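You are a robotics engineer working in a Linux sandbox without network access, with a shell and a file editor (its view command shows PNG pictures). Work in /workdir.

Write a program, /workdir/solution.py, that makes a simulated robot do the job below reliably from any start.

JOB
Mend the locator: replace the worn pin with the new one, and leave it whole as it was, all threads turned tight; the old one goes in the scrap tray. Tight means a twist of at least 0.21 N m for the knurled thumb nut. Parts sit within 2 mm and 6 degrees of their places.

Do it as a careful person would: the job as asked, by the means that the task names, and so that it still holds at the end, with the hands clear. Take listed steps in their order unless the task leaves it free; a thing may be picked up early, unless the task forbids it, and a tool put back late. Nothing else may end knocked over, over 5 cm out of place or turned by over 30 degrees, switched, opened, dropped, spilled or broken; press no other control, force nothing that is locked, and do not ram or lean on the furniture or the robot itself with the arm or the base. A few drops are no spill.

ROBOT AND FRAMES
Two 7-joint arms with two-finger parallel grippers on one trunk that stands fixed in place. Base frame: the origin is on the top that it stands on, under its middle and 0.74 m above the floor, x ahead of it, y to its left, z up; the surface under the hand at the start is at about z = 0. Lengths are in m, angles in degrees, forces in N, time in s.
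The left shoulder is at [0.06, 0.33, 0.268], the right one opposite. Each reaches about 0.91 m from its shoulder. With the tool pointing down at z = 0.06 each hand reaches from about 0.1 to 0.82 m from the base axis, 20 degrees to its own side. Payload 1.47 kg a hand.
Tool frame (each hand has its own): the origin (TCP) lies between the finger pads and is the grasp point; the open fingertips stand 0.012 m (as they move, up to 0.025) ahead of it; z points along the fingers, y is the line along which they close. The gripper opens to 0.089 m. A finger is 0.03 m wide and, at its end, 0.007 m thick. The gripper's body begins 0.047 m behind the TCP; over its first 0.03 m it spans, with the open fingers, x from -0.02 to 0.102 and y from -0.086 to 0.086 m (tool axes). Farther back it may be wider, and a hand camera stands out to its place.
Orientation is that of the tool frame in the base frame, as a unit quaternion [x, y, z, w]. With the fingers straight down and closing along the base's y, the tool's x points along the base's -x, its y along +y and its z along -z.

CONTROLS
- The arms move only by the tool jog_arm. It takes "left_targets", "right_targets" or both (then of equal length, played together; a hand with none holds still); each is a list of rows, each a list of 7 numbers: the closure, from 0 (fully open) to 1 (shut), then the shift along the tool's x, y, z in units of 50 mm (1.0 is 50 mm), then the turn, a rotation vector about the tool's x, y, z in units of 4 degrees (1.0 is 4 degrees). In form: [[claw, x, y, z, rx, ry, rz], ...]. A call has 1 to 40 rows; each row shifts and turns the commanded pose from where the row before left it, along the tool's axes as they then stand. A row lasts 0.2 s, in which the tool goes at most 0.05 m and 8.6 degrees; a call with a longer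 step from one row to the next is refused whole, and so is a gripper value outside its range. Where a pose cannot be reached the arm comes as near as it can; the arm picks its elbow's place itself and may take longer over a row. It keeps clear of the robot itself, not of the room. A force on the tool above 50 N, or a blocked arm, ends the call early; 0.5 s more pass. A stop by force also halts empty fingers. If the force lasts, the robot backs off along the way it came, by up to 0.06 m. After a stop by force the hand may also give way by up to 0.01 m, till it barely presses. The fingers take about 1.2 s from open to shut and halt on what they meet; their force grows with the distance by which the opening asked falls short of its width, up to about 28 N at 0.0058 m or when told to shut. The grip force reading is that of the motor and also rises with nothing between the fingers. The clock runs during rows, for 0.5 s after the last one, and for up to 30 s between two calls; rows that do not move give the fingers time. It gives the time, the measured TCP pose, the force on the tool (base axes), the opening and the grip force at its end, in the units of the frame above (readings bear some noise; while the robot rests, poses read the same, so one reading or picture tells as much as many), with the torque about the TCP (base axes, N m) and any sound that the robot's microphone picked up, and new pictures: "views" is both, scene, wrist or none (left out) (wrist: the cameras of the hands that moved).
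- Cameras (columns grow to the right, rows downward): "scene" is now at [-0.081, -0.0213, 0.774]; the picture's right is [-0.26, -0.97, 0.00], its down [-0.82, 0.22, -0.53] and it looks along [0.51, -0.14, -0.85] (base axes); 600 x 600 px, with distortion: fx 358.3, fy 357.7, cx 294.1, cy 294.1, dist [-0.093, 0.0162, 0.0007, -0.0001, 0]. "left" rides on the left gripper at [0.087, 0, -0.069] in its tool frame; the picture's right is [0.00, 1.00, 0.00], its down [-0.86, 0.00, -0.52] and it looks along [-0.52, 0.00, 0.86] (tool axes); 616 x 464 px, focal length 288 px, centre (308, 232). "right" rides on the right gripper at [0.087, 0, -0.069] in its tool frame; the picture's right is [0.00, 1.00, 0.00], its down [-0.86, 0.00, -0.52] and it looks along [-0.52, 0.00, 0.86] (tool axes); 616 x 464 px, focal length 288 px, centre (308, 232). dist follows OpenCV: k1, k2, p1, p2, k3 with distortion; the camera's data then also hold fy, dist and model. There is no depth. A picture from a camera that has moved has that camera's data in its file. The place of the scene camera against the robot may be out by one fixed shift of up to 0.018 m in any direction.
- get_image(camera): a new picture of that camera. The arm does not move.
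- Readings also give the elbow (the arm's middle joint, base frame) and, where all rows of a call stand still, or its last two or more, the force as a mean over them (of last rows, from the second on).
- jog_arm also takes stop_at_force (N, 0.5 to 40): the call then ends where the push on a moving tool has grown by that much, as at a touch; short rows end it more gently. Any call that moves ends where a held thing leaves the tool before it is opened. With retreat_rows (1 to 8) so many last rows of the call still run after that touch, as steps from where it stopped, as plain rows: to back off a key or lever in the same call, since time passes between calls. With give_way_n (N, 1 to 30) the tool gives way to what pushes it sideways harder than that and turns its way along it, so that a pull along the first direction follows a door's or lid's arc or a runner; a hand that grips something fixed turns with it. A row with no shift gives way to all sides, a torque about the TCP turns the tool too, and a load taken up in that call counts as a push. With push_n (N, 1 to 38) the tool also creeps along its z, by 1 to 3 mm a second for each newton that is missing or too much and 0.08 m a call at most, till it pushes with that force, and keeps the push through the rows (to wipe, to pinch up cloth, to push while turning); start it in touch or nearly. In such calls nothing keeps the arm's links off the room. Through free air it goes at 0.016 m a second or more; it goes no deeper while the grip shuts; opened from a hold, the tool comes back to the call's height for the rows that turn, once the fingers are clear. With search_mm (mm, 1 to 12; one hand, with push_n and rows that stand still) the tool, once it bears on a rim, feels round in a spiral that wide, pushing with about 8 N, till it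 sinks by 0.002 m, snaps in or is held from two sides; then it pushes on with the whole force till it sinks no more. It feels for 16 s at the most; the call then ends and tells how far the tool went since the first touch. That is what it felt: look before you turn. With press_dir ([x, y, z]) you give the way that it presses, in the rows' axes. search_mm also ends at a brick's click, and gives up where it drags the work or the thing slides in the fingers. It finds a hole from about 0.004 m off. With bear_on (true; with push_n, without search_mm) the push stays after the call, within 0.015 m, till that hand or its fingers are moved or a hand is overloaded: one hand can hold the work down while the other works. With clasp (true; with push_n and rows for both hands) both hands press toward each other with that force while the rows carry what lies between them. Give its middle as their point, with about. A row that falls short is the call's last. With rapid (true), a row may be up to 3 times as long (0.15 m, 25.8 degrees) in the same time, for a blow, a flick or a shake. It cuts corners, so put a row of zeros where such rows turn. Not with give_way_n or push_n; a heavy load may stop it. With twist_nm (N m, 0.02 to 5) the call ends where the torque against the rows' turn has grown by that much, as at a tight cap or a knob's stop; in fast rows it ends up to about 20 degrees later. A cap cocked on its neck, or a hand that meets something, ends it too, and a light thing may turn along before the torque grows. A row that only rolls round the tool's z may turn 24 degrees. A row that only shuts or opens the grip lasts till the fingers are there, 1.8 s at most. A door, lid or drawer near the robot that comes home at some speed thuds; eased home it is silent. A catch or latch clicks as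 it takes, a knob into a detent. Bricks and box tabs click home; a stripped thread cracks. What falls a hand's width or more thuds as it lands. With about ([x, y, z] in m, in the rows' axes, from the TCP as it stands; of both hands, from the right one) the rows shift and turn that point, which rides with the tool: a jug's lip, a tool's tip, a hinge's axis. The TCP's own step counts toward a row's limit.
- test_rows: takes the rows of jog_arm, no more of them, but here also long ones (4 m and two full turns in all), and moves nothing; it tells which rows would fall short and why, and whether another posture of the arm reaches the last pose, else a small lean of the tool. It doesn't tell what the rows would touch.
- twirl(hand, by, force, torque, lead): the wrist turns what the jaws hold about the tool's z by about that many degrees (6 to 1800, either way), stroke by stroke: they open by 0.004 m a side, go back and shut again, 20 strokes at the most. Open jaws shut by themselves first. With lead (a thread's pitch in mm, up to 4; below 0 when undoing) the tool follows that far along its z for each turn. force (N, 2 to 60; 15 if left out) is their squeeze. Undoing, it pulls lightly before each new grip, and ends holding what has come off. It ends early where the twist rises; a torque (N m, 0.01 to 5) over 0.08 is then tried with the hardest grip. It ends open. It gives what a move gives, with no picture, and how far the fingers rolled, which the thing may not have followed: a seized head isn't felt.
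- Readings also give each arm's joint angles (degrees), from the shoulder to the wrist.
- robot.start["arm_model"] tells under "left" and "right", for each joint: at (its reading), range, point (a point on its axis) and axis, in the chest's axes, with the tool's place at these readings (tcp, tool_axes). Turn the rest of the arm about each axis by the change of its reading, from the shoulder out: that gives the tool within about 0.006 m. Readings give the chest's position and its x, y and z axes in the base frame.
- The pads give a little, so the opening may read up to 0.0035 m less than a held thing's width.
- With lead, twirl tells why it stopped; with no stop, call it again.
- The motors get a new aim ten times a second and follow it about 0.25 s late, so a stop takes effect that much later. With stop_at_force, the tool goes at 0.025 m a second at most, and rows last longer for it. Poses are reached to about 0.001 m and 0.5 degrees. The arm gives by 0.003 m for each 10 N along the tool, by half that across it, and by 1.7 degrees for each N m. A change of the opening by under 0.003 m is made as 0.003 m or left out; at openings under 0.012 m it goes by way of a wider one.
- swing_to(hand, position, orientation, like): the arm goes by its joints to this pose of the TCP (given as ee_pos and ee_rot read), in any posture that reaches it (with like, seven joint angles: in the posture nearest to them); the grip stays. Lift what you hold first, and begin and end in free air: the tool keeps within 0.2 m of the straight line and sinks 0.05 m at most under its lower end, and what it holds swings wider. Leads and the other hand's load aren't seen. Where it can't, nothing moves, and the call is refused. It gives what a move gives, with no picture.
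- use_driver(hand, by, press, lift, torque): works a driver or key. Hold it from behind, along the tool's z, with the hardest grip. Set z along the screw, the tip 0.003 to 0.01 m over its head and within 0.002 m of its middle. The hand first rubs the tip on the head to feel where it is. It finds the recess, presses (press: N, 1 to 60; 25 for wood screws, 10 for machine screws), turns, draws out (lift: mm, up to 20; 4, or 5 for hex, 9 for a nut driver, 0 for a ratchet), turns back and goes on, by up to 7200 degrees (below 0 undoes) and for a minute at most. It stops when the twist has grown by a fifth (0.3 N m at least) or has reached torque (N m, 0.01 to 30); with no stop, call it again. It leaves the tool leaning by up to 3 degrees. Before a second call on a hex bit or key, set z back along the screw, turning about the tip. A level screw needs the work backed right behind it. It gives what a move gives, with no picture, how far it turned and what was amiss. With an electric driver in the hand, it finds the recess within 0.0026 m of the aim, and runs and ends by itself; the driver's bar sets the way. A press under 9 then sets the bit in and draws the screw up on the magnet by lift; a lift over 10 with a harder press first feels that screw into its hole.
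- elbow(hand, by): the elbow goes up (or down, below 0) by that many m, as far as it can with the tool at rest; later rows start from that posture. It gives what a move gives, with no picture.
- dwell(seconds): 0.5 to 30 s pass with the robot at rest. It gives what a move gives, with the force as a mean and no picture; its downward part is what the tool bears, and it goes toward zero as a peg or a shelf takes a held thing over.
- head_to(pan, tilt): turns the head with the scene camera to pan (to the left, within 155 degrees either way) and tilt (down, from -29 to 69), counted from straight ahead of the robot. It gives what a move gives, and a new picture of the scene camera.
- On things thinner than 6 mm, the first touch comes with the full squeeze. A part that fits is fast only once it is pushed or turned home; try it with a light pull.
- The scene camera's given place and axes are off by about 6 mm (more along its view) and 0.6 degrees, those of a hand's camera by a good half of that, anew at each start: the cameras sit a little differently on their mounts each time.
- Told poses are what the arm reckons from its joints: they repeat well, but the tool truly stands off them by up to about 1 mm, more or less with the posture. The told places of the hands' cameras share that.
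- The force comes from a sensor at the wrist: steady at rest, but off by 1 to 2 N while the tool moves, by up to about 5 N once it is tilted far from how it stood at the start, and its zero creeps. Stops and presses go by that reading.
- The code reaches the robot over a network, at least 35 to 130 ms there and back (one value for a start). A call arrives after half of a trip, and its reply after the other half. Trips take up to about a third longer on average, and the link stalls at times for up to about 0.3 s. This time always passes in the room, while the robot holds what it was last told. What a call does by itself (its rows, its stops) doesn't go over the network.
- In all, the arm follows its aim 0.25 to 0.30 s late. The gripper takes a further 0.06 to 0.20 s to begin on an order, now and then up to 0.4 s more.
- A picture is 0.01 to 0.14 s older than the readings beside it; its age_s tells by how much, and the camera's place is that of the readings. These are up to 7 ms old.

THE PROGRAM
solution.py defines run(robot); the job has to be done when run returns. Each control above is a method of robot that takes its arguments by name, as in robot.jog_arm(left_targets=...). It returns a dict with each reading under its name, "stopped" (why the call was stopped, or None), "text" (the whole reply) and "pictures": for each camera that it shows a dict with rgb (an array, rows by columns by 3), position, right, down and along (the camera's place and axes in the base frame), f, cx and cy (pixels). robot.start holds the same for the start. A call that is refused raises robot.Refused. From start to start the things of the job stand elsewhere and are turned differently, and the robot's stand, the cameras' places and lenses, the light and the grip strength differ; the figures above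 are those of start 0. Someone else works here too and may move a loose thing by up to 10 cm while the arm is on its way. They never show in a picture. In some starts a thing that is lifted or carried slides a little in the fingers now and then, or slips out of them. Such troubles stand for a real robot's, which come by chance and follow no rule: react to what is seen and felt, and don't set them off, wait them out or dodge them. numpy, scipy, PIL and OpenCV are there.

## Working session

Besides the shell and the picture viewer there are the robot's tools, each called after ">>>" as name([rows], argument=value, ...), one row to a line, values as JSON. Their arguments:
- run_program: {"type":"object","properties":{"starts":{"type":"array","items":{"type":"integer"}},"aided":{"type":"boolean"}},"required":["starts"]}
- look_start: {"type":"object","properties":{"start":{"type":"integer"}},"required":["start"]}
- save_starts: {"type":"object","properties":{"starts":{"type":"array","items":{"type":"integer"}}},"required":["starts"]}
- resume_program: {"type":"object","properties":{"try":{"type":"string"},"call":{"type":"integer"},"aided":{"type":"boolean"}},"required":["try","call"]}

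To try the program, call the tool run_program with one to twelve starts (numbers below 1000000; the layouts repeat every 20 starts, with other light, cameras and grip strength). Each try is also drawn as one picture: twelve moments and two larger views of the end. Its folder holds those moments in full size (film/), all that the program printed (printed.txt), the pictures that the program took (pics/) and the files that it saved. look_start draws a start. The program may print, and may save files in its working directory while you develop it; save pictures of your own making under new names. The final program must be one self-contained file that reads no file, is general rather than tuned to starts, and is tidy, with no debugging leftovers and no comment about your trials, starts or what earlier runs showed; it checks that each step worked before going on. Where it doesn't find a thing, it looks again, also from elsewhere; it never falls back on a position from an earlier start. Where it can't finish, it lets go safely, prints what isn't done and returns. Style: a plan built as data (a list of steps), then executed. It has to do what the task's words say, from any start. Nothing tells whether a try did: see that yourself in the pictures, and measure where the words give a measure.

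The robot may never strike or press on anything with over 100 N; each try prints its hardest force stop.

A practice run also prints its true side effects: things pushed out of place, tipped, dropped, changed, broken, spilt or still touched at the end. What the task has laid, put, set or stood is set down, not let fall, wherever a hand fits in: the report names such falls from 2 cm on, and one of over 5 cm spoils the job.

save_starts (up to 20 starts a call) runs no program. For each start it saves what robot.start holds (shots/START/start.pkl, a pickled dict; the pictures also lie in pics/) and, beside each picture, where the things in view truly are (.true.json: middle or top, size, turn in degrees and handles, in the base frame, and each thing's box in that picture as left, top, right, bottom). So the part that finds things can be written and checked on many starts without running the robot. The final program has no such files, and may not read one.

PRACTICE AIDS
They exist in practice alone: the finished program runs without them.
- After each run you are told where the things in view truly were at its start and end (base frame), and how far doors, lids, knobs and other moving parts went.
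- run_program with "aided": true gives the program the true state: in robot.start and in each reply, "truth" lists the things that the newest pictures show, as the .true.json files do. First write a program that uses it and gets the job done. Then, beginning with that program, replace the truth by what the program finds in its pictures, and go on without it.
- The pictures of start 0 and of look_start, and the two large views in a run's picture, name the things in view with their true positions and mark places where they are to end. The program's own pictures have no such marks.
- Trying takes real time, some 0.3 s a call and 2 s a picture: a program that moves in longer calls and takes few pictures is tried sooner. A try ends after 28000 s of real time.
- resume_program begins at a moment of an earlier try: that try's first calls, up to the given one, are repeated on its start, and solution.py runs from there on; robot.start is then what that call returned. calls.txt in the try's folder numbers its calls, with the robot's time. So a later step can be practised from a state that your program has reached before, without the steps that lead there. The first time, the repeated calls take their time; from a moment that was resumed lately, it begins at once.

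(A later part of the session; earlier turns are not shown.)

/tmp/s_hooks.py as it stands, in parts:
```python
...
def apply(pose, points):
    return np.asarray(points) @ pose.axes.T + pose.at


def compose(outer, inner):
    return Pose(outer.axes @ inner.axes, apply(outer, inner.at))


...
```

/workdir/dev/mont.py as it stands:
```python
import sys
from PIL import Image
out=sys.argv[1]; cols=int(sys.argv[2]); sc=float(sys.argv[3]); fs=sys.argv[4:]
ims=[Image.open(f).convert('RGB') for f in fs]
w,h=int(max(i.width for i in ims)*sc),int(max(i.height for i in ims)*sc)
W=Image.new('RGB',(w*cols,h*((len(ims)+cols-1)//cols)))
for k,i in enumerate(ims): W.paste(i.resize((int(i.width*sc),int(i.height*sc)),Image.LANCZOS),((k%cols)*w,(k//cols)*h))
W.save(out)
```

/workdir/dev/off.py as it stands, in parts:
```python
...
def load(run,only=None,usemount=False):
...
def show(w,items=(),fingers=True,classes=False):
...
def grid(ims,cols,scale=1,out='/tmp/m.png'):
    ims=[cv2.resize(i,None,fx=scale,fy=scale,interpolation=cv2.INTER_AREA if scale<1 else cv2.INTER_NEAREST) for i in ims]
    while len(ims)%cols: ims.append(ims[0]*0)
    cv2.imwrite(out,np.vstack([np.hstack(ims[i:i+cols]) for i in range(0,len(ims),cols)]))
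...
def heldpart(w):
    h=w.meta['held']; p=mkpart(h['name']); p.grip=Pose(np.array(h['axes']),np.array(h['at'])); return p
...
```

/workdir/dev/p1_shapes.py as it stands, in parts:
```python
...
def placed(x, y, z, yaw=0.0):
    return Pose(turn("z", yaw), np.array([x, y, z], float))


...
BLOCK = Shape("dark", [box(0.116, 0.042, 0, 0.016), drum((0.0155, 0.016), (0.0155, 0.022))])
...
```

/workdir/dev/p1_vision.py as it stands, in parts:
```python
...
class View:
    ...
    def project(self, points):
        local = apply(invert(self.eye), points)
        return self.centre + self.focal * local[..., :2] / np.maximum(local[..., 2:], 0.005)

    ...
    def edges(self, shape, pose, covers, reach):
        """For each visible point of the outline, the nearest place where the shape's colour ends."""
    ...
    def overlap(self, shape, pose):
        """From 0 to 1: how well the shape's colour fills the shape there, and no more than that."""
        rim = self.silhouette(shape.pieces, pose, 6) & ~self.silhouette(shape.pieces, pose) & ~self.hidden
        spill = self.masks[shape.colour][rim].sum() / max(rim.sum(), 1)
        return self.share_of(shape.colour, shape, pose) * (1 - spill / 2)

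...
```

>>> run_program(starts=[100,101,102,103,104,105], aided=true)

```text
start 100: the program ran to its end; ended at 773 s after 497 calls; force stops 0; side effects: none; picture: runs/016_start100/film.png
truly, at the start (base frame, m): new pin middle [0.34, 0.15, 0.053], turned -90.0 degrees; blue keeper plate middle [0.285, -0.05, 0.11], turned -90.0 degrees; black rest block middle [0.285, -0.05, 0.127], turned -90.0 degrees; knurled thumb nut middle [0.285, -0.008, 0.141], turned -90.0 degrees; knurled thumb nut middle [0.285, -0.092, 0.141], turned -90.0 degrees; worn pin middle [0.285, -0.05, 0.124], turned -90.0 degrees; loc scrap top [0.408, -0.337, 0.004], turned -126.0 degrees; leaflet middle [0.543, 0.077, 0.133], turned -91.0 degrees; scrap tray middle [0.408, -0.337, 0.018], turned -126.0 degrees
truly, at the end (base frame, m): new pin middle [0.285, -0.05, 0.124], turned -135.0 degrees; blue keeper plate middle [0.285, -0.05, 0.11], turned -89.0 degrees; black rest block middle [0.285, -0.05, 0.127], turned -90.0 degrees; knurled thumb nut middle [0.285, -0.008, 0.141], turned -32.0 degrees; knurled thumb nut middle [0.285, -0.092, 0.141], turned -14.0 degrees; worn pin middle [0.409, -0.324, 0.014], turned -28.0 degrees; loc scrap top [0.408, -0.337, 0.004], turned -126.0 degrees; scrap tray middle [0.408, -0.337, 0.018], turned -126.0 degrees
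The locator is mended.

start 101: the program ran to its end; ended at 815 s after 489 calls; force stops 0; side effects: none; picture: runs/016_start101/film.png
truly, at the start (base frame, m): new pin middle [0.39, 0.25, 0.053], turned -90.0 degrees; blue keeper plate middle [0.335, 0.05, 0.11], turned -90.0 degrees; black rest block middle [0.335, 0.05, 0.127], turned -90.0 degrees; knurled thumb nut middle [0.335, 0.092, 0.141], turned -90.0 degrees; knurled thumb nut middle [0.335, 0.008, 0.141], turned -90.0 degrees; worn pin middle [0.335, 0.05, 0.124], turned -90.0 degrees; loc scrap top [0.434, -0.244, 0.004], turned -74.0 degrees; leaflet middle [0.583, 0.126, 0.133], turned -91.0 degrees; scrap tray middle [0.434, -0.244, 0.018], turned -74.0 degrees
truly, at the end (base frame, m): new pin middle [0.335, 0.05, 0.124], turned -89.0 degrees; blue keeper plate middle [0.335, 0.05, 0.11], turned -90.0 degrees; black rest block middle [0.335, 0.051, 0.127], turned -90.0 degrees; knurled thumb nut middle [0.335, 0.092, 0.141], turned 52.0 degrees; knurled thumb nut middle [0.335, 0.008, 0.141], turned -8.0 degrees
The locator is mended.

start 102: the program ran to its end; ended at 438 s after 418 calls; force stops 0; side effects: loc worn pin is still touched; picture: runs/016_start102/film.png
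truly, at the start (base frame, m): new pin middle [0.34, 0.35, 0.053], turned -90.0 degrees; blue keeper plate middle [0.285, 0.15, 0.11], turned -90.0 degrees; black rest block middle [0.285, 0.15, 0.127], turned -90.0 degrees; knurled thumb nut middle [0.285, 0.192, 0.141], turned -90.0 degrees; knurled thumb nut middle [0.285, 0.108, 0.141], turned -90.0 degrees; worn pin middle [0.285, 0.15, 0.124], turned -90.0 degrees; loc scrap top [0.266, -0.116, 0.004], turned -120.0 degrees; leaflet middle [0.608, 0.158, 0.133], turned -95.0 degrees; scrap tray middle [0.266, -0.116, 0.018], turned -120.0 degrees
truly, at the end (base frame, m): new pin middle [0.34, 0.35, 0.053], turned -90.0 degrees; blue keeper plate middle [0.378, 0.003, 0.006], turned -90.0 degrees; black rest block middle [0.383, -0.433, 0.011], turned -90.0 degrees; knurled thumb nut middle [0.387, -0.312, 0.009], turned -156.0 degrees; knurled thumb nut middle [0.389, -0.223, 0.009], turned -159.0 degrees; worn pin middle [0.285, 0.15, 0.167], turned -90.0 degrees; loc scrap top [0.266, -0.116, 0.004], turned -120.0 degrees; leaflet middle [0.608, 0.158, 0.133], turned -95.0 degrees; scrap tray middle [0.266, -0.116, 0.018], turned -120.0 degrees
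lay the worn pin in the scrap tray: the worn pin is not seen properly in the fingers
lay the worn pin in the scrap tray: there is no place to leave the worn pin
lay the worn pin in the scrap tray: there is no place to leave the worn pin
lay the worn pin in the scrap tray: there is no place to leave the worn pin
lay the worn pin in the scrap tray: there is no place to leave the worn pin
lay the worn pin in the scrap tray: there is no place to leave the worn pin
let go safely: there is no place to leave the worn pin
let go safely: there is no place to leave the worn pin
let go safely: there is no place to leave the worn pin
let go safely: there is no place to leave the worn pin
let go safely: there is no place to leave the worn pin
let go safely: there is no place to leave the worn pin
Not done: lay the worn pin in the scrap tray; fit the new pin; fit the keeper plate; fit the rest block; screw on the first nut; screw on the second nut; make sure that the first nut is still tight; make sure that the worn pin still lies in the tray; take the hands clear

start 103: the program ran to its end; ended at 927 s after 510 calls; force stops 0; side effects: loc worn pin is still touched; picture: runs/016_start103/film.png
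truly, at the start (base frame, m): new pin middle [0.29, 0.35, 0.053], turned -90.0 degrees; blue keeper plate middle [0.235, 0.15, 0.11], turned -90.0 degrees; black rest block middle [0.235, 0.15, 0.127], turned -90.0 degrees; knurled thumb nut middle [0.235, 0.192, 0.141], turned -90.0 degrees; knurled thumb nut middle [0.235, 0.108, 0.141], turned -90.0 degrees; worn pin middle [0.235, 0.15, 0.124], turned -90.0 degrees; loc scrap top [0.284, -0.124, 0.004], turned -112.0 degrees; leaflet middle [0.538, 0.198, 0.133], turned -103.0 degrees; scrap tray middle [0.284, -0.124, 0.018], turned -112.0 degrees
truly, at the end (base frame, m): new pin middle [0.29, 0.35, 0.053], turned -90.0 degrees; blue keeper plate middle [0.35, -0.468, 0.006], turned -90.0 degrees; black rest block middle [0.466, -0.183, 0.011], turned -87.0 degrees; knurled thumb nut middle [0.381, -0.354, 0.009], turned -151.0 degrees; knurled thumb nut middle [0.377, -0.262, 0.009], turned -154.0 degrees; worn pin middle [0.235, 0.15, 0.167], turned -90.0 degrees; loc scrap top [0.284, -0.124, 0.004], turned -112.0 degrees; leaflet middle [0.538, 0.198, 0.133], turned -103.0 degrees; scrap tray middle [0.284, -0.124, 0.018], turned -112.0 degrees
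take off the rest block: the right hand lost what it held
take off the rest block: the left arm fell short of its aim
take off the rest block: the left arm fell short of its aim
take off the rest block: the rest block was not found
lay the worn pin in the scrap tray: there is no place to leave the worn pin
lay the worn pin in the scrap tray: there is no place to leave the worn pin
lay the worn pin in the scrap tray: there is no place to leave the worn pin
lay the worn pin in the scrap tray: there is no place to leave the worn pin
lay the worn pin in the scrap tray: there is no place to leave the worn pin
lay the worn pin in the scrap tray: there is no place to leave the worn pin
let go safely: there is no place to leave the worn pin
let go safely: there is no place to leave the worn pin
let go safely: there is no place to leave the worn pin
let go safely: there is no place to leave the worn pin
let go safely: there is no place to leave the worn pin
let go safely: there is no place to leave the worn pin
Not done: lay the worn pin in the scrap tray; fit the new pin; fit the keeper plate; fit the rest block; screw on the first nut; screw on the second nut; make sure that the first nut is still tight; make sure that the worn pin still lies in the tray; take the hands clear

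start 104: the program ran to its end; ended at 1119 s after 737 calls; force stops 0; side effects: none; picture: runs/016_start104/film.png
truly, at the start (base frame, m): new pin middle [0.34, 0.2, 0.053], turned -90.0 degrees; blue keeper plate middle [0.285, 0.0, 0.11], turned -90.0 degrees; black rest block middle [0.285, 0.0, 0.127], turned -90.0 degrees; knurled thumb nut middle [0.285, 0.042, 0.141], turned -90.0 degrees; knurled thumb nut middle [0.285, -0.042, 0.141], turned -90.0 degrees; worn pin middle [0.285, 0.0, 0.124], turned -90.0 degrees; loc scrap top [0.444, -0.267, 0.004], turned -112.0 degrees; leaflet middle [0.499, 0.129, 0.133], turned -80.0 degrees; scrap tray middle [0.444, -0.267, 0.018], turned -112.0 degrees
truly, at the end (base frame, m): new pin middle [0.285, 0.0, 0.124], turned 180.0 degrees; blue keeper plate middle [0.285, -0.001, 0.11], turned -91.0 degrees; black rest block middle [0.285, 0.0, 0.127], turned -89.0 degrees; knurled thumb nut middle [0.285, 0.042, 0.141], turned -168.0 degrees; knurled thumb nut middle [0.285, -0.042, 0.141], turned -20.0 degrees; worn pin middle [0.446, -0.258, 0.014], turned 156.0 degrees; loc scrap top [0.445, -0.267, 0.004], turned -112.0 degrees; scrap tray middle [0.445, -0.267, 0.018], turned -112.0 degrees
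fit the keeper plate: the keeper plate does not go on
fit the keeper plate: the keeper plate does not go on
fit the keeper plate: the keeper plate does not go on
The locator is mended.

start 105: the program ran to its end; ended at 1093 s after 690 calls; force stops 0; side effects: none; picture: runs/016_start105/film.png
truly, at the start (base frame, m): new pin middle [0.39, 0.3, 0.053], turned -90.0 degrees; blue keeper plate middle [0.335, 0.1, 0.11], turned -90.0 degrees; black rest block middle [0.335, 0.1, 0.127], turned -90.0 degrees; knurled thumb nut middle [0.335, 0.142, 0.141], turned -90.0 degrees; knurled thumb nut middle [0.335, 0.058, 0.141], turned -90.0 degrees; worn pin middle [0.335, 0.1, 0.124], turned -90.0 degrees; loc scrap top [0.527, -0.144, 0.004], turned -113.0 degrees; leaflet middle [0.548, 0.211, 0.133], turned -95.0 degrees
truly, at the end (base frame, m): new pin middle [0.335, 0.1, 0.124], turned -45.0 degrees; blue keeper plate middle [0.335, 0.101, 0.11], turned -90.0 degrees; black rest block middle [0.335, 0.1, 0.127], turned -90.0 degrees; knurled thumb nut middle [0.335, 0.058, 0.141], turned -44.0 degrees; worn pin middle [0.523, -0.141, 0.013], turned -11.0 degrees; loc scrap top [0.526, -0.144, 0.004], turned -113.0 degrees
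make sure that the worn pin still lies in the tray: the worn pin is not seen in the tray
make sure that the worn pin still lies in the tray: the left arm fell short of its aim
make sure that the worn pin still lies in the tray: the left arm fell short of its aim
make sure that the worn pin still lies in the tray: the right arm fell short of its aim
make sure that the worn pin still lies in the tray: the right arm fell short of its aim
make sure that the worn pin still lies in the tray: the left arm fell short of its aim
Not done: make sure that the worn pin still lies in the tray; take the hands clear
```

```bash
cd /workdir; cat > dev/log.sh <<'EOF'
#!/bin/bash
# log.sh RUN FROM_PATTERN N [q]: compact log
if [ "$4" = q ]; then f='cat'; else f="sed s/.q(.*)//"; fi
awk "/$2/,0" /workdir/runs/$1/moves.txt | grep -v "^\[[0-9]*\] settle<" | $f | cut -c1-190 | head -${3:-40}
EOF
chmod +x dev/log.sh
dev/log.sh 016_start102 "===== lay" 32 q; echo; dev/log.sh 016_start103 "===== take off the rest" 75
```

```text
[392] ===== lay the worn pin in the scrap tray calls 223
[392] CANNOT right (0.285 0.159 0.152 90.000 -45.000) can_get_to<approach<take
[392] CANNOT right (0.287 0.159 0.152 105.000 -45.000) can_get_to<approach<take
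[392] CANNOT right (0.290 0.158 0.152 120.000 -45.000) can_get_to<approach<take
[392] CANNOT right (0.292 0.157 0.152 135.000 -45.000) can_get_to<approach<take
[394] open_to<approach<take r (377.5 3.0 50.3) r89.8 t0.0 F(-0.1 -0.1 0.4) T0.00 w35.6 q(16 18 30 130 -15 35 -33)  
[398] travel<approach<take r (292.1 152.5 214.4) r150.1 t-44.9 F(-0.1 1.1 0.7) T0.13 w35.6 q(48 66 29 24 1 130 40)  
[408] feel<take<fetch r (293.6 154.5 152.8) r150.0 t-44.8 F(-0.1 0.8 0.6) T0.11 w35.6 q(44 62 28 44 0 116 37)  
[410] open_to<take<fetch r (293.8 154.5 152.7) r150.1 t-45.2 F(-0.4 0.5 1.1) T0.11 w15.6 q(44 63 28 42 0 117 37)  
[413] feel<take<fetch r (293.1 154.8 196.1) r150.1 t-45.2 F(-0.2 0.4 -0.7) T0.07 w15.6 q(47 65 28 29 1 127 39)  
[413] VIEW 33 check_grip<take<fetch
[413] HELD worn pin 0.26 d(-0.6 0.0 -0.6) hold(-0.6 0.0 13.2) lean-45.1 ERR(-0.4 -0.1 0.2) yaw0.0 ttilt0
[413] TROUBLE the worn pin is not seen properly in the fingers
[414] feel<recover r (293.2 154.7 196.0) r150.1 t-45.2 F(-0.3 0.4 -0.6) T0.08 w15.6 q(47 65 28 29 1 127 39)  
[414] CANNOT right (0.331 -0.151 0.028 30.280 44.864) can_get_to<landing<scrap
[414] TROUBLE there is no place to leave the worn pin
[414] feel<recover r (293.3 154.8 196.0) r150.1 t-45.2 F(-0.2 0.5 -0.7) T0.08 w15.6 q(47 65 28 29 1 127 39)  
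[414] CANNOT right (0.331 -0.151 0.028 30.280 44.864) can_get_to<landing<scrap
[414] TROUBLE there is no place to leave the worn pin
[415] feel<recover r (293.3 154.8 196.0) r150.1 t-45.2 F(-0.2 0.5 -0.7) T0.08 w15.6 q(47 65 28 29 1 127 39)  
[415] CANNOT right (0.331 -0.151 0.028 30.280 44.864) can_get_to<landing<scrap
[415] TROUBLE there is no place to leave the worn pin
[416] feel<recover r (293.3 154.8 196.0) r150.1 t-45.2 F(-0.3 0.5 -0.7) T0.08 w15.6 q(47 65 28 29 1 127 39)  
[416] CANNOT right (0.331 -0.151 0.028 30.280 44.864) can_get_to<landing<scrap
[416] TROUBLE there is no place to leave the worn pin
[417] feel<recover r (293.3 154.8 196.0) r150.1 t-45.2 F(-0.2 0.4 -0.6) T0.07 w15.6 q(47 65 28 29 1 127 39)  
[417] CANNOT right (0.331 -0.151 0.028 30.280 44.864) can_get_to<landing<scrap
[417] TROUBLE there is no place to leave the worn pin
[418] feel<recover<give_up r (293.2 154.8 196.0) r150.1 t-45.2 F(-0.2 0.6 -0.7) T0.10 w15.6 q(47 65 28 29 1 127 39)  
[418] CANNOT right (0.339 -0.243 0.024 105.000 44.864) can_get_to<landing<set_down
[418] CANNOT right (0.394 -0.236 0.024 60.000 44.864) can_get_to<landing<set_down
[418] CANNOT right (0.376 -0.102 0.024 285.000 44.864) can_get_to<landing<set_down

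[338] ===== take off the rest block calls 188
[340] open_to<approach<take r (380.7 -354.0 59.7) r38.8 t-0.6 F(0.5 -0.1 0.0) T0.00 w62.1  
[344] travel<approach<take r (235.0 149.4 170.6) r90.3 t0.0 F(0.3 -0.1 0.2) T0.00 w62.1  
[346] feel<take<take_off r (235.2 149.7 142.6) r90.3 t0.1 F(0.5 -0.1 0.2) T0.01 w62.1  
[349] open_to<take<take_off r (235.1 149.8 143.3) r90.3 t0.1 F(0.6 0.7 0.2) T0.04 w42.0  
[353] feel<take<take_off r (235.0 149.0 214.5) r90.3 t0.1 F(0.4 -0.3 -5.6) T0.00 w42.0  
[353] VIEW 27 check_grip<take<take_off
[353] HELD rest block 0.73 d(-0.0 0.0 -0.2) hold(0.3 0.0 19.1) lean-0.1 ERR(0.1 0.3 0.4) yaw-0.3 ttilt0
[353] TROUBLE the right hand lost what it held
[357] travel<set_down<take_off r (457.2 -163.1 156.4) r90.4 t0.2 F(0.5 -0.1 0.0) T0.00 w0.0:  heard: thud
[358] open_to<recover r (457.0 -162.9 156.3) r90.3 t0.2 F(0.3 -0.1 0.1) T0.01 w8.1  
[364] feel<recover r (457.1 -163.1 254.0) r90.3 t0.2 F(0.3 -0.2 0.1) T0.00 w8.1  
[366] travel<views_for<search r (457.0 -163.1 270.7) r47.0 t0.2 F(0.4 -0.2 0.0) T0.00 w8.1  
[366] VIEW 28 views_for<search<take_off
[369] travel<examine<search r (466.3 -183.2 138.6) r35.2 t-0.3 F(0.2 0.0 0.1) T0.01 w8.1  
[369] VIEW 29 examine<search<take_off
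[374] travel<examine<search r (466.8 -182.8 256.0) r150.0 t-0.1 F(0.2 -0.2 0.2) T0.00 w8.1  
[374] VIEW 30 examine<search<take_off
[378] travel<examine<search r (466.8 -183.3 254.1) r-95.0 t-0.0 F(0.2 -0.1 0.2) T0.00 w8.1  
[378] VIEW 31 examine<search<take_off
[378] MEASURE rest block (467.0 -182.9 17.4) [np.float64(0.0)] 0.59 (466.2 -182.5 0.0) yaw93.1 up(0.00 0.00 1.00) ERR(0.2 0.5 0.0) yaw0.1 ttilt0
[378] MEASURE rest block (564.1 -1086.0 17.4) [0.0] None
[384] travel<views_for<search r (456.8 -162.9 270.9) r-173.0 t0.2 F(0.5 -0.3 0.2) T0.00 w8.1  
[384] VIEW 32 views_for<search<take_off
[388] park<make_way<can_get_to r (279.8 -481.0 361.1) r114.3 t0.0 F(0.3 -0.1 0.3) T-0.01 w8.1  
[392] travel<examine<search l (-212.8 465.0 309.5) r151.6 t0.1 F(-0.3 0.1 0.1) T0.00 w88.7  
[392] VIEW 33 examine<search<take_off
[396] travel<examine<search l (-212.3 465.6 136.9) r36.8 t-0.0 F(-0.5 0.3 0.2) T0.00 w88.7  
[396] VIEW 34 examine<search<take_off
[402] travel<examine<search l (-212.2 465.9 136.7) r-78.6 t-0.1 F(-0.5 0.4 0.0) T0.00 w88.7  
[402] VIEW 35 examine<search<take_off
[402] MEASURE rest block (-211.4 464.9 17.4) [0.0] 0.15 (-195.9 481.2 -0.0) yaw89.6 up(0.00 0.00 1.00) ERR(-661.9 664.2 -0.0) yaw-3.4 ttilt0
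[415] park<make_way<travel l (279.1 480.4 359.4) r-114.2 t-0.1 F(-0.3 0.1 -0.1) T0.00 w88.7  
[418] travel<scan<views_for r (459.9 -359.6 380.7) r179.9 t-0.2 F(0.2 0.0 0.2) T0.01 w8.1  
[418] VIEW 36 scan<views_for<search
[418] MEASURE rest block (-569.6 -1110.4 4.6) [0.0] None
[422] travel<scan<views_for r (459.0 -39.5 380.7) r179.9 t-0.2 F(0.2 -0.1 0.2) T0.00 w8.1  
[422] VIEW 37 scan<views_for<search
[422] CANNOT right (-0.566 -0.789 0.125 198.748 0.000) can_get_to<examine<search
[422] CANNOT right (-0.566 -0.789 0.125 313.748 0.000) can_get_to<examine<search
[422] CANNOT right (-0.566 -0.789 0.125 428.748 0.000) can_get_to<examine<search
[422] MEASURE rest block (-566.5 -789.4 4.6) [0.0] None
[429] travel<scan<views_for r (299.2 -20.6 380.7) r0.1 t0.0 F(0.2 -0.3 0.1) T0.00 w8.1  
[429] VIEW 38 scan<views_for<search
[433] travel<scan<views_for r (298.9 -360.6 380.7) r0.1 t-0.1 F(0.3 -0.1 0.2) T0.00 w8.1  
[433] VIEW 39 scan<views_for<search
[433] MEASURE rest block (1338.9 -1123.1 4.6) [0.0] None
[438] park<make_way<travel r (279.0 -480.4 361.0) r114.0 t0.2 F(0.2 -0.1 0.3) T0.00 w8.1  
[442] travel<scan<views_for l (459.3 359.8 378.5) r179.9 t0.0 F(-0.7 0.2 0.1) T-0.01 w88.7  
[442] VIEW 40 scan<views_for<search
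[452] travel<examine<search l (-462.4 474.3 137.0) r140.4 t0.1 F(-0.5 0.1 0.0) T-0.02 w88.7  
[452] VIEW 41 examine<search<take_off
[457] travel<examine<search l (-462.6 474.0 137.4) r25.1 t0.2 F(-0.8 0.0 0.0) T-0.01 w88.7  
[457] VIEW 42 examine<search<take_off
[461] travel<examine<search l (-462.3 474.6 136.7) r-89.7 t-0.2 F(-0.4 0.5 0.1) T-0.01 w88.7  
[461] VIEW 43 examine<search<take_off
[461] MEASURE rest block (-461.7 471.8 17.4) [0.0] 0.09 (-421.2 482.8 22.0) yaw-89.0 up(-0.00 0.00 -1.00) ERR(-887.2 665.8 -0.0) yaw-2.0 ttilt0
[461] CANNOT left (-0.449 0.137 0.265 -125.757 0.000) can_get_to<examine<search
[461] CANNOT left (-0.449 0.137 0.271 -10.757 0.000) can_get_to<examine<search
[461] CANNOT left (-0.449 0.137 0.220 104.243 0.000) can_get_to<examine<search
[461] MEASURE rest block (-449.4 136.9 17.4) [0.0] None
[477] travel<scan<views_for l (458.4 38.2 376.8) r-179.8 t0.1 F(-0.5 0.1 -0.1) T-0.01 w88.7  
[477] VIEW 44 scan<views_for<search
[486] travel<examine<search l (-224.3 336.2 206.8) r144.3 t0.0 F(-0.7 0.3 0.3) T-0.01 w88.7  
[486] TROUBLE the left arm fell short of its aim
[486] feel<recover l (-224.3 336.2 207.0) r144.3 t0.0 F(-0.4 0.2 0.3) T-0.01 w88.7  
[492] park<make_way<can_get_to l (279.7 481.6 359.8) r-114.5 t-0.1 F(-0.4 0.8 0.3) T-0.01 w88.7  
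[495] travel<views_for<search r (455.4 -162.1 270.1) r47.0 t-0.2 F(0.2 -0.2 0.2) T0.00 w8.1  
[495] VIEW 45 views_for<search<take_off
[498] travel<examine<search r (466.1 -184.8 138.4) r35.3 t-0.2 F(0.3 -0.1 0.2) T0.01 w8.1  
[498] VIEW 46 examine<search<take_off
[503] travel<examine<search r (466.0 -185.0 256.0) r150.3 t-0.1 F(0.3 -0.2 0.1) T0.00 w8.1  
[503] VIEW 47 examine<search<take_off
[507] travel<examine<search r (465.6 -184.7 254.5) r-94.8 t-0.1 F(0.2 -0.1 0.1) T0.00 w8.1  
[507] VIEW 48 examine<search<take_off
```

```bash
cd /workdir; cat dev/off.py; dev/log.sh 016_start103 "===== take off the rest" 400 | grep -E "MEASURE rest block \(4|TROUBLE|=====|CONFIRM|HELD" | head -20; dev/log.sh 016_start103 "===== lay" 22 q;  python dev/mont.py /tmp/m.png 3 0.8 runs/016_start103/v0{28,29,30,31}.png runs/016_start102/v033.png runs/016_start103/v027.png
```

```text
# offline helpers: loads the parts and recorded views
import json,glob,os,sys,time
import numpy as np,cv2
np.set_printoptions(precision=2,suppress=True,linewidth=200)
_src=''.join(open(f).read() for f in sorted(glob.glob('/workdir/dev/p[0-9]_*.py')))
exec(compile(_src,'parts','exec'))
def load(run,only=None,usemount=False):
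    cams={'left':Camera(),'right':Camera()}; out={}; first=set()
    for l in open(f'/workdir/runs/{run}/views.jsonl'):
        v=json.loads(l)
        if only is not None and v['n'] not in only and v['hand'] in first: continue
        first.add(v['hand'])
        p=dict(v['pic']); p['rgb']=cv2.imread(f'/workdir/runs/{run}/v{v["n"]:03d}.png')[...,::-1]
        c=cams[v['hand']]
        if usemount and v['mount']: c.mount=np.array(v['mount'])
        w=View(c,p,np.array(v['at']),v['opening']); w.meta=v; out[v['n']]=w
    return out
def truth(w,name): return [t for t in w.meta['truth'] or [] if t['name']==name]
def show(w,items=(),fingers=True,classes=False):
    im=np.ascontiguousarray(w.rgb[...,::-1].astype(np.uint8))
    if classes:
        im=np.full_like(im,200)
        for k,c in dict(green=(60,140,60),brass=(0,220,255),blue=(255,80,0),red=(0,0,255),dark=(0,0,0)).items(): im[w.masks[k]]=c
    if fingers: cv2.drawContours(im,cv2.findContours(w.hidden.astype(np.uint8),cv2.RETR_LIST,cv2.CHAIN_APPROX_NONE)[0],-1,(255,0,255),1)
    for sh,po in items:
        pts,_=w.outline(sh,po)
        for q in np.round(w.project(apply(po,pts))).astype(int):
            if 0<=q[0]<616 and 0<=q[1]<464: im[q[1],q[0]]=(255,255,255)
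    return im
def grid(ims,cols,scale=1,out='/tmp/m.png'):
    ims=[cv2.resize(i,None,fx=scale,fy=scale,interpolation=cv2.INTER_AREA if scale<1 else cv2.INTER_NEAREST) for i in ims]
    while len(ims)%cols: ims.append(ims[0]*0)
    cv2.imwrite(out,np.vstack([np.hstack(ims[i:i+cols]) for i in range(0,len(ims),cols)]))
def mkpart(name):
    return {'first nut':Part("first nut", NUT, NUT_SEATS[0], 0.028, 0.012, 0.009),'second nut':Part("second nut", NUT, NUT_SEATS[1], 0.028, 0.012, 0.009),
     'rest block':Part("rest block", BLOCK, BLOCK_SEAT, 0.042, 0.008, 0.0055),'keeper plate':Part("keeper plate", PLATE, PLATE_SEAT, 0.050, 0.006, 0.004),
     'worn pin':Part("worn pin", WORN_PIN, PIN_SEAT, 0.016, 0.064, 0.012),'new pin':Part("new pin", NEW_PIN, PIN_SEAT, 0.016, 0.060, 0.015)}[name]
def heldpart(w):
    h=w.meta['held']; p=mkpart(h['name']); p.grip=Pose(np.array(h['axes']),np.array(h['at'])); return p
def metas(run): return [json.loads(l) for l in open(f'/workdir/runs/{run}/views.jsonl')]
[338] ===== take off the rest block calls 188
[353] HELD rest block 0.73 d(-0.0 0.0 -0.2) hold(0.3 0.0 19.1) lean-0.1 ERR(0.1 0.3 0.4) yaw-0.3 ttilt0
[353] TROUBLE the right hand lost what it held
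[378] MEASURE rest block (467.0 -182.9 17.4) [np.float64(0.0)] 0.59 (466.2 -182.5 0.0) yaw93.1 up(0.00 0.00 1.00) ERR(0.2 0.5 0.0) yaw0.1 ttilt0
[486] TROUBLE the left arm fell short of its aim
[507] MEASURE rest block (467.0 -184.6 17.4) [np.float64(0.0)] 0.60 (466.4 -182.8 -0.0) yaw93.1 up(0.00 0.00 1.00) ERR(0.4 0.2 -0.0) yaw0.1 ttilt0
[643] TROUBLE the left arm fell short of its aim
[673] MEASURE rest block (466.2 -181.9 17.4) [np.float64(0.0)] 0.59 (465.9 -182.5 0.0) yaw93.1 up(0.00 0.00 1.00) ERR(-0.1 0.5 0.0) yaw0.1 ttilt0
[832] TROUBLE the rest block was not found
[854] MEASURE rest block (466.8 -184.2 17.4) [np.float64(0.0)] 0.62 (465.8 -182.6 -0.0) yaw93.0 up(0.00 0.00 1.00) ERR(-0.2 0.4 -0.0) yaw0.0 ttilt0
[854] ===== take off the keeper plate calls 424
[876] HELD keeper plate 0.96 d(0.1 0.0 0.4) hold(0.6 0.0 19.2) lean0.4 ERR(0.2 0.3 -0.2) yaw-0.2 ttilt0
[884] HELD keeper plate 0.96 d(0.1 0.0 -0.1) hold(0.7 0.0 19.1) lean0.3 ERR(0.0 -0.8 -0.6) yaw-0.2 ttilt0
[888] CONFIRM keeper plate True ov0.96 sh0.87 d(0.2 0.1 0.0) (350.8 -467.9 0.0) yaw89.6 up(-0.00 0.00 1.00) ERR(0.8 0.1 0.0) yaw-0.4 ttilt0
[888] ===== lay the worn pin in the scrap tray calls 443
[908] HELD worn pin 0.51 d(-0.3 0.0 -0.3) hold(-0.4 0.0 13.7) lean-45.1 ERR(0.1 -0.4 0.3) yaw-0.4 ttilt0
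[908] TROUBLE there is no place to leave the worn pin
[909] TROUBLE there is no place to leave the worn pin
[910] TROUBLE there is no place to leave the worn pin
[911] TROUBLE there is no place to leave the worn pin
[888] ===== lay the worn pin in the scrap tray calls 443
[888] CANNOT right (0.238 0.159 0.152 105.000 -45.000) can_get_to<approach<take
[888] CANNOT right (0.240 0.158 0.152 120.000 -45.000) can_get_to<approach<take
[890] open_to<approach<take r (351.2 -469.7 49.0) r90.2 t0.6 F(0.3 -0.7 0.3) T0.00 w35.7 q(43 -17 -74 157 -31 32 -93)  
[896] travel<approach<take r (244.2 155.5 218.0) r135.2 t-44.8 F(-0.2 1.5 0.9) T0.13 w35.7 q(62 62 0 26 16 133 24)  
[903] feel<take<fetch r (243.2 157.7 153.1) r135.2 t-45.0 F(-0.1 1.6 1.3) T0.14 w35.7 q(58 58 11 45 8 119 24)  
[906] open_to<take<fetch r (242.0 157.5 152.8) r134.7 t-45.1 F(-0.1 1.4 1.1) T0.13 w15.7 q(58 58 11 45 7 119 23)  
[908] feel<take<fetch r (242.1 157.7 195.7) r134.7 t-45.1 F(-0.2 1.4 -0.7) T0.14 w15.7 q(59 60 12 35 8 128 25)  
[908] VIEW 97 check_grip<take<fetch
[908] HELD worn pin 0.51 d(-0.3 0.0 -0.3) hold(-0.4 0.0 13.7) lean-45.1 ERR(0.1 -0.4 0.3) yaw-0.4 ttilt0
[908] TROUBLE there is no place to leave the worn pin
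[909] feel<recover r (242.3 157.6 195.8) r134.7 t-45.1 F(-0.1 1.3 -0.3) T0.11 w15.7 q(59 60 12 35 8 128 25)  
[909] TROUBLE there is no place to leave the worn pin
[910] feel<recover r (242.3 157.6 195.8) r134.7 t-45.1 F(-0.2 1.4 -0.3) T0.12 w15.7 q(59 60 12 35 8 128 25)  
[910] TROUBLE there is no place to leave the worn pin
[911] feel<recover r (242.3 157.6 195.8) r134.7 t-45.1 F(-0.1 1.4 -0.4) T0.12 w15.7 q(59 60 12 35 8 128 25)  
[911] TROUBLE there is no place to leave the worn pin
[912] feel<recover r (242.3 157.6 195.8) r134.7 t-45.1 F(-0.1 1.3 -0.4) T0.12 w15.7 q(59 60 12 35 8 128 25)  
[912] TROUBLE there is no place to leave the worn pin
[913] feel<recover r (242.3 157.6 195.8) r134.7 t-45.1 F(-0.2 1.4 -0.5) T0.12 w15.7 q(59 60 12 35 8 128 25)  
[913] TROUBLE there is no place to leave the worn pin
[914] feel<recover<give_up r (242.3 157.6 195.8) r134.7 t-45.1 F(-0.1 1.4 -0.4) T0.12 w15.7 q(59 60 12 35 8 128 25)  
```

View /tmp/m.png

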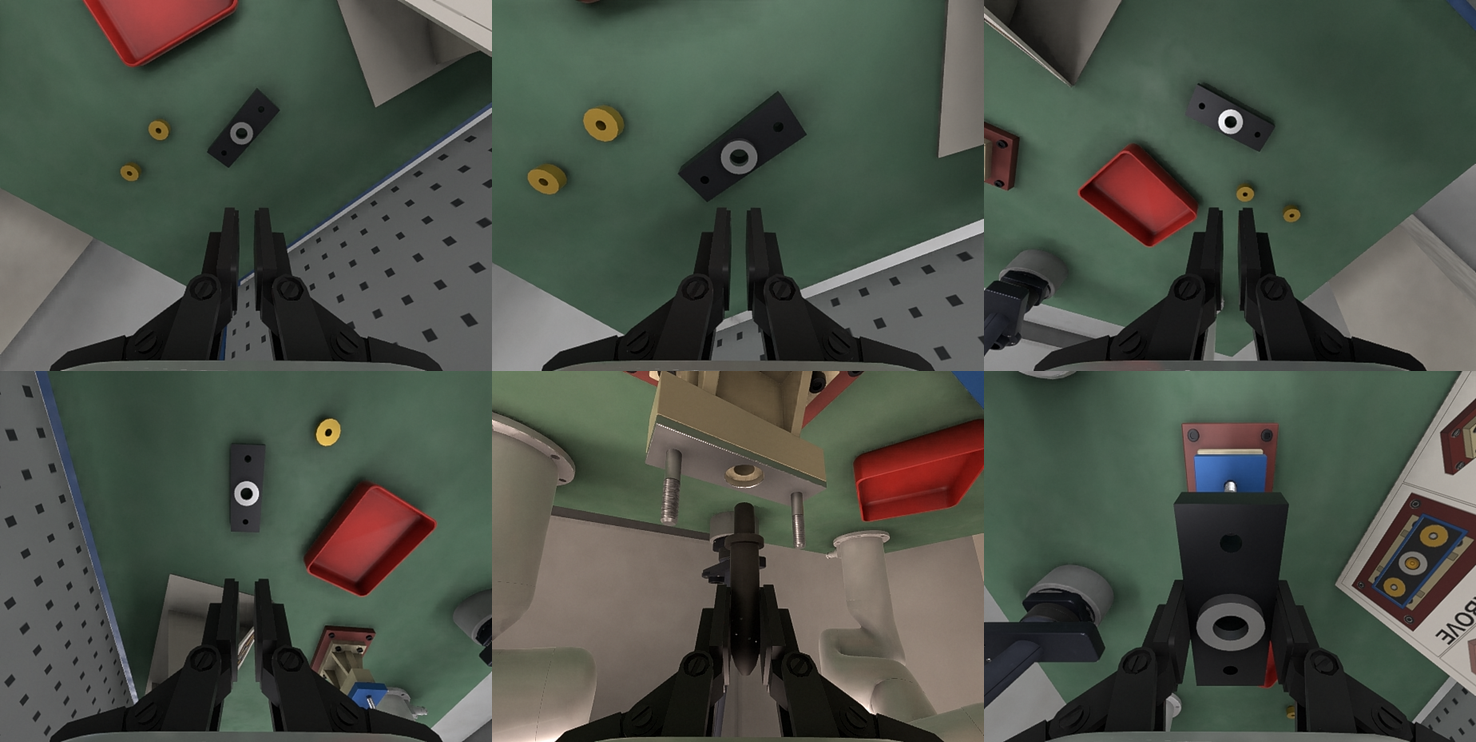

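```bash
cd /workdir; cat > /tmp/t1.py <<'EOF'
exec(open('/workdir/dev/off.py').read())
V=load('016_start103',[28,29,30,31,97],True)
p=placed(.4662,-.1825,0,93.1)
ims=[show(V[n],[(BLOCK,p)],classes=True) for n in (29,30,31)]
for n in (29,30,31):
    v=V[n]; e=v.edges(BLOCK,p,[],2); miss=np.sum(e.normals*(v.project(apply(p,e.points))-e.found),axis=1)
    print(n,e.tried,len(miss),(np.abs(miss)<1.2).sum(),np.median(miss),v.overlap(BLOCK,p))
W=load('016_start102',[33],True); w=W[33]; q=heldpart(w)
ims+= [show(w,[(q.shape,compose(w.tool,q.grip))],classes=True),show(V[29],[(BLOCK,p)]),show(V[30],[(BLOCK,p)])]
grid(ims,3,.8)
EOF
python /tmp/t1.py
```

```text
29 150 92 86 0.10739809274254547 0.782920335859103
30 119 114 71 0.7262615263323343 0.8036781138111421
31 120 119 73 -0.0881042778476017 0.8244217879731898
```

View /tmp/m.png

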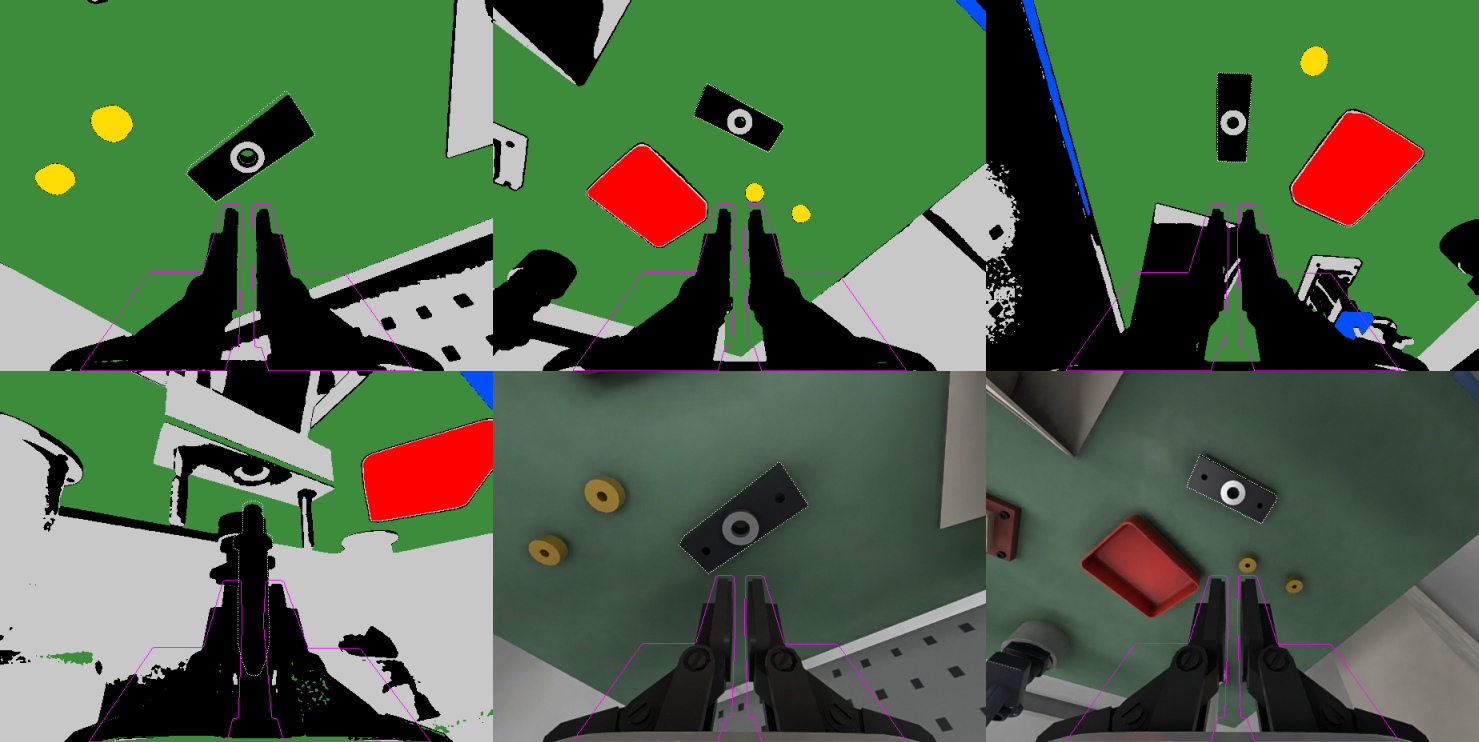

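```bash
cd /workdir; awk '/===== fit the new pin/,/===== fit the rest/' runs/016_start104/moves.txt | grep -v "settle<" | sed 's/ q(.*)//' | cut -c1-150 | grep -E "SEAT|HELD|CONFIRM|slide_home|TROUBLE|open_to" | awk 'NR<22 || NR>62'; grep CAL runs/016_start104/moves.txt; dev/log.sh 016_start105 "===== make sure that the worn" 16; dev/log.sh 016_start105 "===== lay" 30 | grep -E "VIEW|TRAY"
```

```text
[447] open_to<approach<take r (445.2 -262.8 160.2) r100.2 t0.1 F(-0.6 0.5 0.1) T0.00 w35.7  
[452] CONFIRM new pin True ov0.86 sh0.86 d(-2.2 -1.6 0.0) (339.4 200.6 8.0) yaw-0.0 up(0.00 0.00 1.00) ERR(-0.6 0.6 0.0) yaw90.0 ttilt0
[461] open_to<take<fetch r (339.1 200.6 78.3) r0.1 t-0.0 F(-0.5 0.2 0.1) T0.00 w15.3  
[461] HELD new pin 0.51 d(-0.8 0.0 -0.0) hold(-1.1 0.0 10.3) lean0.0 ERR(0.2 0.6 0.0) yaw89.9 ttilt0
[463] HELD new pin 0.59 d(-0.0 0.0 0.0) hold(-1.1 0.0 10.3) lean0.3 ERR(0.7 0.7 0.3) yaw89.9 ttilt0
[468] HELD new pin 0.69 d(-0.0 0.0 -0.2) hold(-1.2 0.0 10.1) lean0.5 ERR(-0.1 -0.6 -0.3) yaw-89.9 ttilt0
[473] feel<slide_home<put_on r (285.0 2.1 148.9) r90.5 t0.5 F(-0.5 -0.3 0.5) T0.02 w15.3: t 
[474] open_to<let_go<put_on r (285.0 2.2 148.9) r90.5 t0.5 F(-0.4 0.1 0.0) T0.02 w31.5  
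[476] SEAT new pin rise-0.9 sh0.69 ERR(-0.3 1.0 0.0) yaw89.7 ttilt0
[478] open_to<approach<take r (284.7 2.3 211.7) r90.4 t0.5 F(-0.5 0.2 -0.1) T0.00 w69.6  
[482] CONFIRM keeper plate True ov0.95 sh1.00 d(0.2 0.3 0.0) (483.0 -492.5 0.0) yaw89.4 up(0.00 0.00 1.00) ERR(1.0 0.5 0.0) yaw-0.6 ttilt0
[488] open_to<take<fetch r (483.3 -492.1 25.0) r90.3 t-0.2 F(-1.0 0.1 0.1) T0.01 w50.1  
[490] HELD keeper plate 0.86 d(0.0 0.0 0.2) hold(-0.3 0.0 19.2) lean0.4 ERR(0.6 0.2 -0.8) yaw-0.5 ttilt0
[495] HELD keeper plate 0.85 d(-0.0 0.0 -0.0) hold(-0.4 0.0 19.2) lean0.4 ERR(0.3 0.8 -0.3) yaw-0.2 ttilt0
[504] feel<slide_home<put_on r (284.7 1.0 144.4) r90.1 t0.2 F(-0.3 0.5 -2.0) T0.01 w50.1:  
[506] feel<slide_home<put_on r (285.0 1.1 144.8) r90.2 t0.3 F(-0.7 0.2 -1.8) T0.00 w50.1: t 
[509] HELD keeper plate 0.85 d(-0.0 0.0 0.1) hold(-0.4 0.0 19.3) lean0.8 ERR(-0.3 -0.1 -0.3) yaw-0.2 ttilt0
[516] feel<slide_home<put_on r (284.7 0.4 165.1) r91.0 t0.7 F(0.2 -0.2 -3.3) T0.26 w50.1:  
[518] feel<slide_home<put_on r (285.2 0.5 144.6) r91.1 t0.9 F(0.5 1.1 -1.7) T0.22 w50.1: t 
[520] feel<slide_home<put_on r (285.2 0.4 144.7) r91.1 t0.9 F(0.2 0.5 -1.9) T0.21 w50.1: t 
[523] HELD keeper plate 0.88 d(0.0 0.0 -0.4) hold(-0.4 0.0 18.9) lean1.0 ERR(-0.2 -0.1 0.3) yaw-0.7 ttilt0
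[654] feel<slide_home<put_on r (284.8 -0.9 142.8) r90.6 t5.6 F(1.1 -0.1 -1.9) T0.05 w50.1: t 
[658] HELD keeper plate 0.84 d(0.1 0.0 -0.0) hold(-0.1 0.0 18.8) lean8.3 ERR(0.5 0.3 -0.6) yaw0.3 ttilt2
[663] feel<slide_home<put_on r (285.4 -1.3 165.3) r91.6 t8.3 F(0.9 -0.2 -1.7) T0.05 w50.1:  
[664] feel<slide_home<put_on r (285.3 -2.0 164.0) r91.4 t8.5 F(1.1 -0.1 -1.9) T0.06 w50.1: t 
[666] feel<slide_home<put_on r (285.3 -1.7 164.1) r91.4 t8.5 F(1.2 -0.3 -1.6) T0.06 w50.1: t 
[668] HELD keeper plate 0.86 d(0.0 0.0 -0.3) hold(-0.1 0.0 18.5) lean6.5 ERR(-0.3 0.9 -0.5) yaw-0.5 ttilt2
[676] feel<slide_home<put_on r (285.2 -0.8 143.9) r89.2 t6.6 F(1.1 0.4 -1.8) T-0.01 w50.1:  
[677] feel<slide_home<put_on r (285.1 -0.8 144.1) r89.3 t6.6 F(0.6 0.1 -1.5) T0.01 w50.1: t 
[681] HELD keeper plate 0.84 d(0.0 0.0 -0.0) hold(-0.1 0.0 18.5) lean7.0 ERR(-0.1 0.3 -0.9) yaw-0.4 ttilt0
[685] feel<slide_home<put_on r (284.5 -0.9 166.2) r92.6 t6.6 F(0.1 -0.1 -1.5) T0.01 w50.1:  
[686] feel<slide_home<put_on r (284.4 -0.9 166.1) r92.6 t6.6 F(0.2 0.3 -1.6) T0.02 w50.1: t 
[689] HELD keeper plate 0.85 d(-0.0 0.0 0.0) hold(-0.1 0.0 18.5) lean7.2 ERR(-0.1 0.1 -0.2) yaw0.4 ttilt1
[693] feel<slide_home<put_on r (284.3 -1.1 165.5) r88.0 t7.5 F(0.3 0.3 -1.6) T0.02 w50.1:  
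[694] feel<slide_home<put_on r (284.6 -0.8 165.6) r88.0 t7.3 F(0.2 -0.1 -1.0) T0.03 w50.1: t 
[697] HELD keeper plate 0.86 d(-0.0 0.0 0.0) hold(-0.1 0.0 18.5) lean7.5 ERR(0.2 0.9 -0.7) yaw-0.0 ttilt0
[701] feel<slide_home<put_on r (284.1 -1.4 165.8) r94.0 t7.6 F(0.4 -0.2 -1.6) T0.01 w50.1:  
[702] feel<slide_home<put_on r (284.4 -1.0 165.9) r94.0 t7.6 F(0.1 0.1 -1.5) T0.02 w50.1: t 
[705] HELD keeper plate 0.86 d(-0.0 0.0 0.1) hold(-0.1 0.0 18.6) lean8.2 ERR(-0.4 0.7 -1.5) yaw-0.1 ttilt1
[713] feel<slide_home<put_on r (284.9 -1.6 165.9) r86.6 t8.3 F(0.1 0.4 -1.5) T0.02 w50.1:  
[714] feel<slide_home<put_on r (285.2 -1.3 165.9) r86.6 t8.3 F(0.3 0.1 -1.7) T0.02 w50.1: t 
[716] HELD keeper plate 0.84 d(0.0 0.0 -0.1) hold(-0.1 0.0 18.5) lean8.8 ERR(0.4 0.6 -0.8) yaw0.4 ttilt0
[716] TROUBLE the keeper plate does not go on
[723] HELD keeper plate 0.83 d(0.2 0.0 -0.3) hold(0.0 0.0 18.2) lean8.8 ERR(1.5 0.2 -0.7) yaw0.1 ttilt1
[726] open_to<let_go<lower r (402.2 -585.2 26.2) r86.9 t8.8 F(0.3 0.3 -0.3) T0.02 w65.7  
[728] CONFIRM keeper plate True ov0.94 sh0.99 d(0.2 0.0 0.0) (402.4 -582.4 0.0) yaw92.8 up(0.00 0.00 1.00) ERR(1.4 0.6 0.0) yaw-0.2 ttilt0
[729] open_to<approach<take r (401.7 -585.2 53.6) r86.9 t9.0 F(0.1 0.3 -0.2) T0.03 w69.6  
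[730] CONFIRM keeper plate True ov0.95 sh1.00 d(-0.1 0.4 0.0) (402.3 -582.0 0.0) yaw92.8 up(0.00 0.00 1.00) ERR(1.3 1.0 0.0) yaw-0.2 ttilt0
[736] open_to<take<fetch r (402.7 -581.8 24.6) r86.9 t-0.2 F(0.3 0.2 0.3) T0.02 w50.1  
[738] HELD keeper plate 0.77 d(-0.0 0.0 0.0) hold(-0.1 0.0 18.6) lean-0.5 ERR(1.0 -0.1 -0.3) yaw-0.0 ttilt0
[743] HELD keeper plate 0.84 d(0.0 0.0 -0.2) hold(-0.1 0.0 18.4) lean-0.7 ERR(-0.3 0.9 1.0) yaw-0.2 ttilt1
[750] feel<slide_home<put_on r (284.8 0.9 143.5) r90.5 t-0.4 F(0.6 0.7 -1.8) T0.02 w50.1:  
[752] feel<slide_home<put_on r (284.9 0.5 128.8) r90.5 t-0.1 F(1.0 0.6 -1.4) T0.04 w50.1: t 
[754] open_to<let_go<put_on r (284.9 0.6 128.9) r90.5 t-0.1 F(0.1 0.7 0.7) T0.00 w65.7  
[755] SEAT keeper plate rise-0.5 sh0.77 ERR(-0.3 1.0 0.0) yaw0.7 ttilt0
[66] CAL 0.95 (285.0 -0.2 0.0) yaw90.0 up(0.00 0.00 1.00) (-0.18 -0.04 -0.06 1.89 3.86 3.58)
[94] CAL 0.93 (284.7 1.0 0.0) yaw89.7 up(0.00 0.00 1.00) (0.20 -0.23 -0.01 2.14 -2.81 0.28)
[788] ===== make sure that the worn pin still lies in the tray calls 494
[792] travel<check_scrap<scrap r (525.3 -142.3 256.7) r88.2 t-0.1 F(0.7 -0.6 0.1) T0.01 w35.2  
[792] VIEW 61 check_scrap<scrap
[792] TRAY True (525.6 -143.1 -0.0) yaw66.9 up(0.00 0.00 1.00)
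[792] TROUBLE the worn pin is not seen in the tray
[793] feel<recover r (525.0 -142.0 256.6) r88.1 t-0.1 F(0.7 -0.6 0.0) T0.01 w35.2  
[795] travel<views_for<search r (525.2 -142.7 271.4) r48.1 t-0.2 F(0.0 -0.3 0.2) T0.01 w35.2  
[795] VIEW 62 views_for<search<scrap
[795] MEASURE worn pin (524.9 -1102.2 10.0) [0.0] None
[795] CANNOT right (0.514 -0.948 0.162 108.714 0.000) can_get_to<examine<search
[795] CANNOT right (0.514 -0.948 0.162 223.714 0.000) can_get_to<examine<search
[795] CANNOT right (0.514 -0.948 0.162 338.714 0.000) can_get_to<examine<search
[795] MEASURE worn pin (514.1 -948.5 42.4) [0.0] None
[801] travel<views_for<search r (524.7 -142.3 271.4) r-171.9 t0.3 F(0.6 -0.5 0.1) T0.01 w35.2  
[801] VIEW 63 views_for<search<scrap
[805] park<make_way<can_get_to r (278.0 -479.1 361.4) r114.2 t0.1 F(0.3 -0.2 -0.2) T0.01 w35.2  
[409] VIEW 33 check_grip<take<fetch
[415] VIEW 34 scrap
[415] VIEW 35 check_grip<lower<scrap
[425] VIEW 36 check_scrap<scrap
[425] TRAY True (525.7 -142.9 -0.0) yaw67.1 up(0.00 0.00 1.00)
[434] VIEW 37 approach<take<fetch
[442] VIEW 38 note_grip<take<fetch
[445] VIEW 39 check_grip<take<fetch
```

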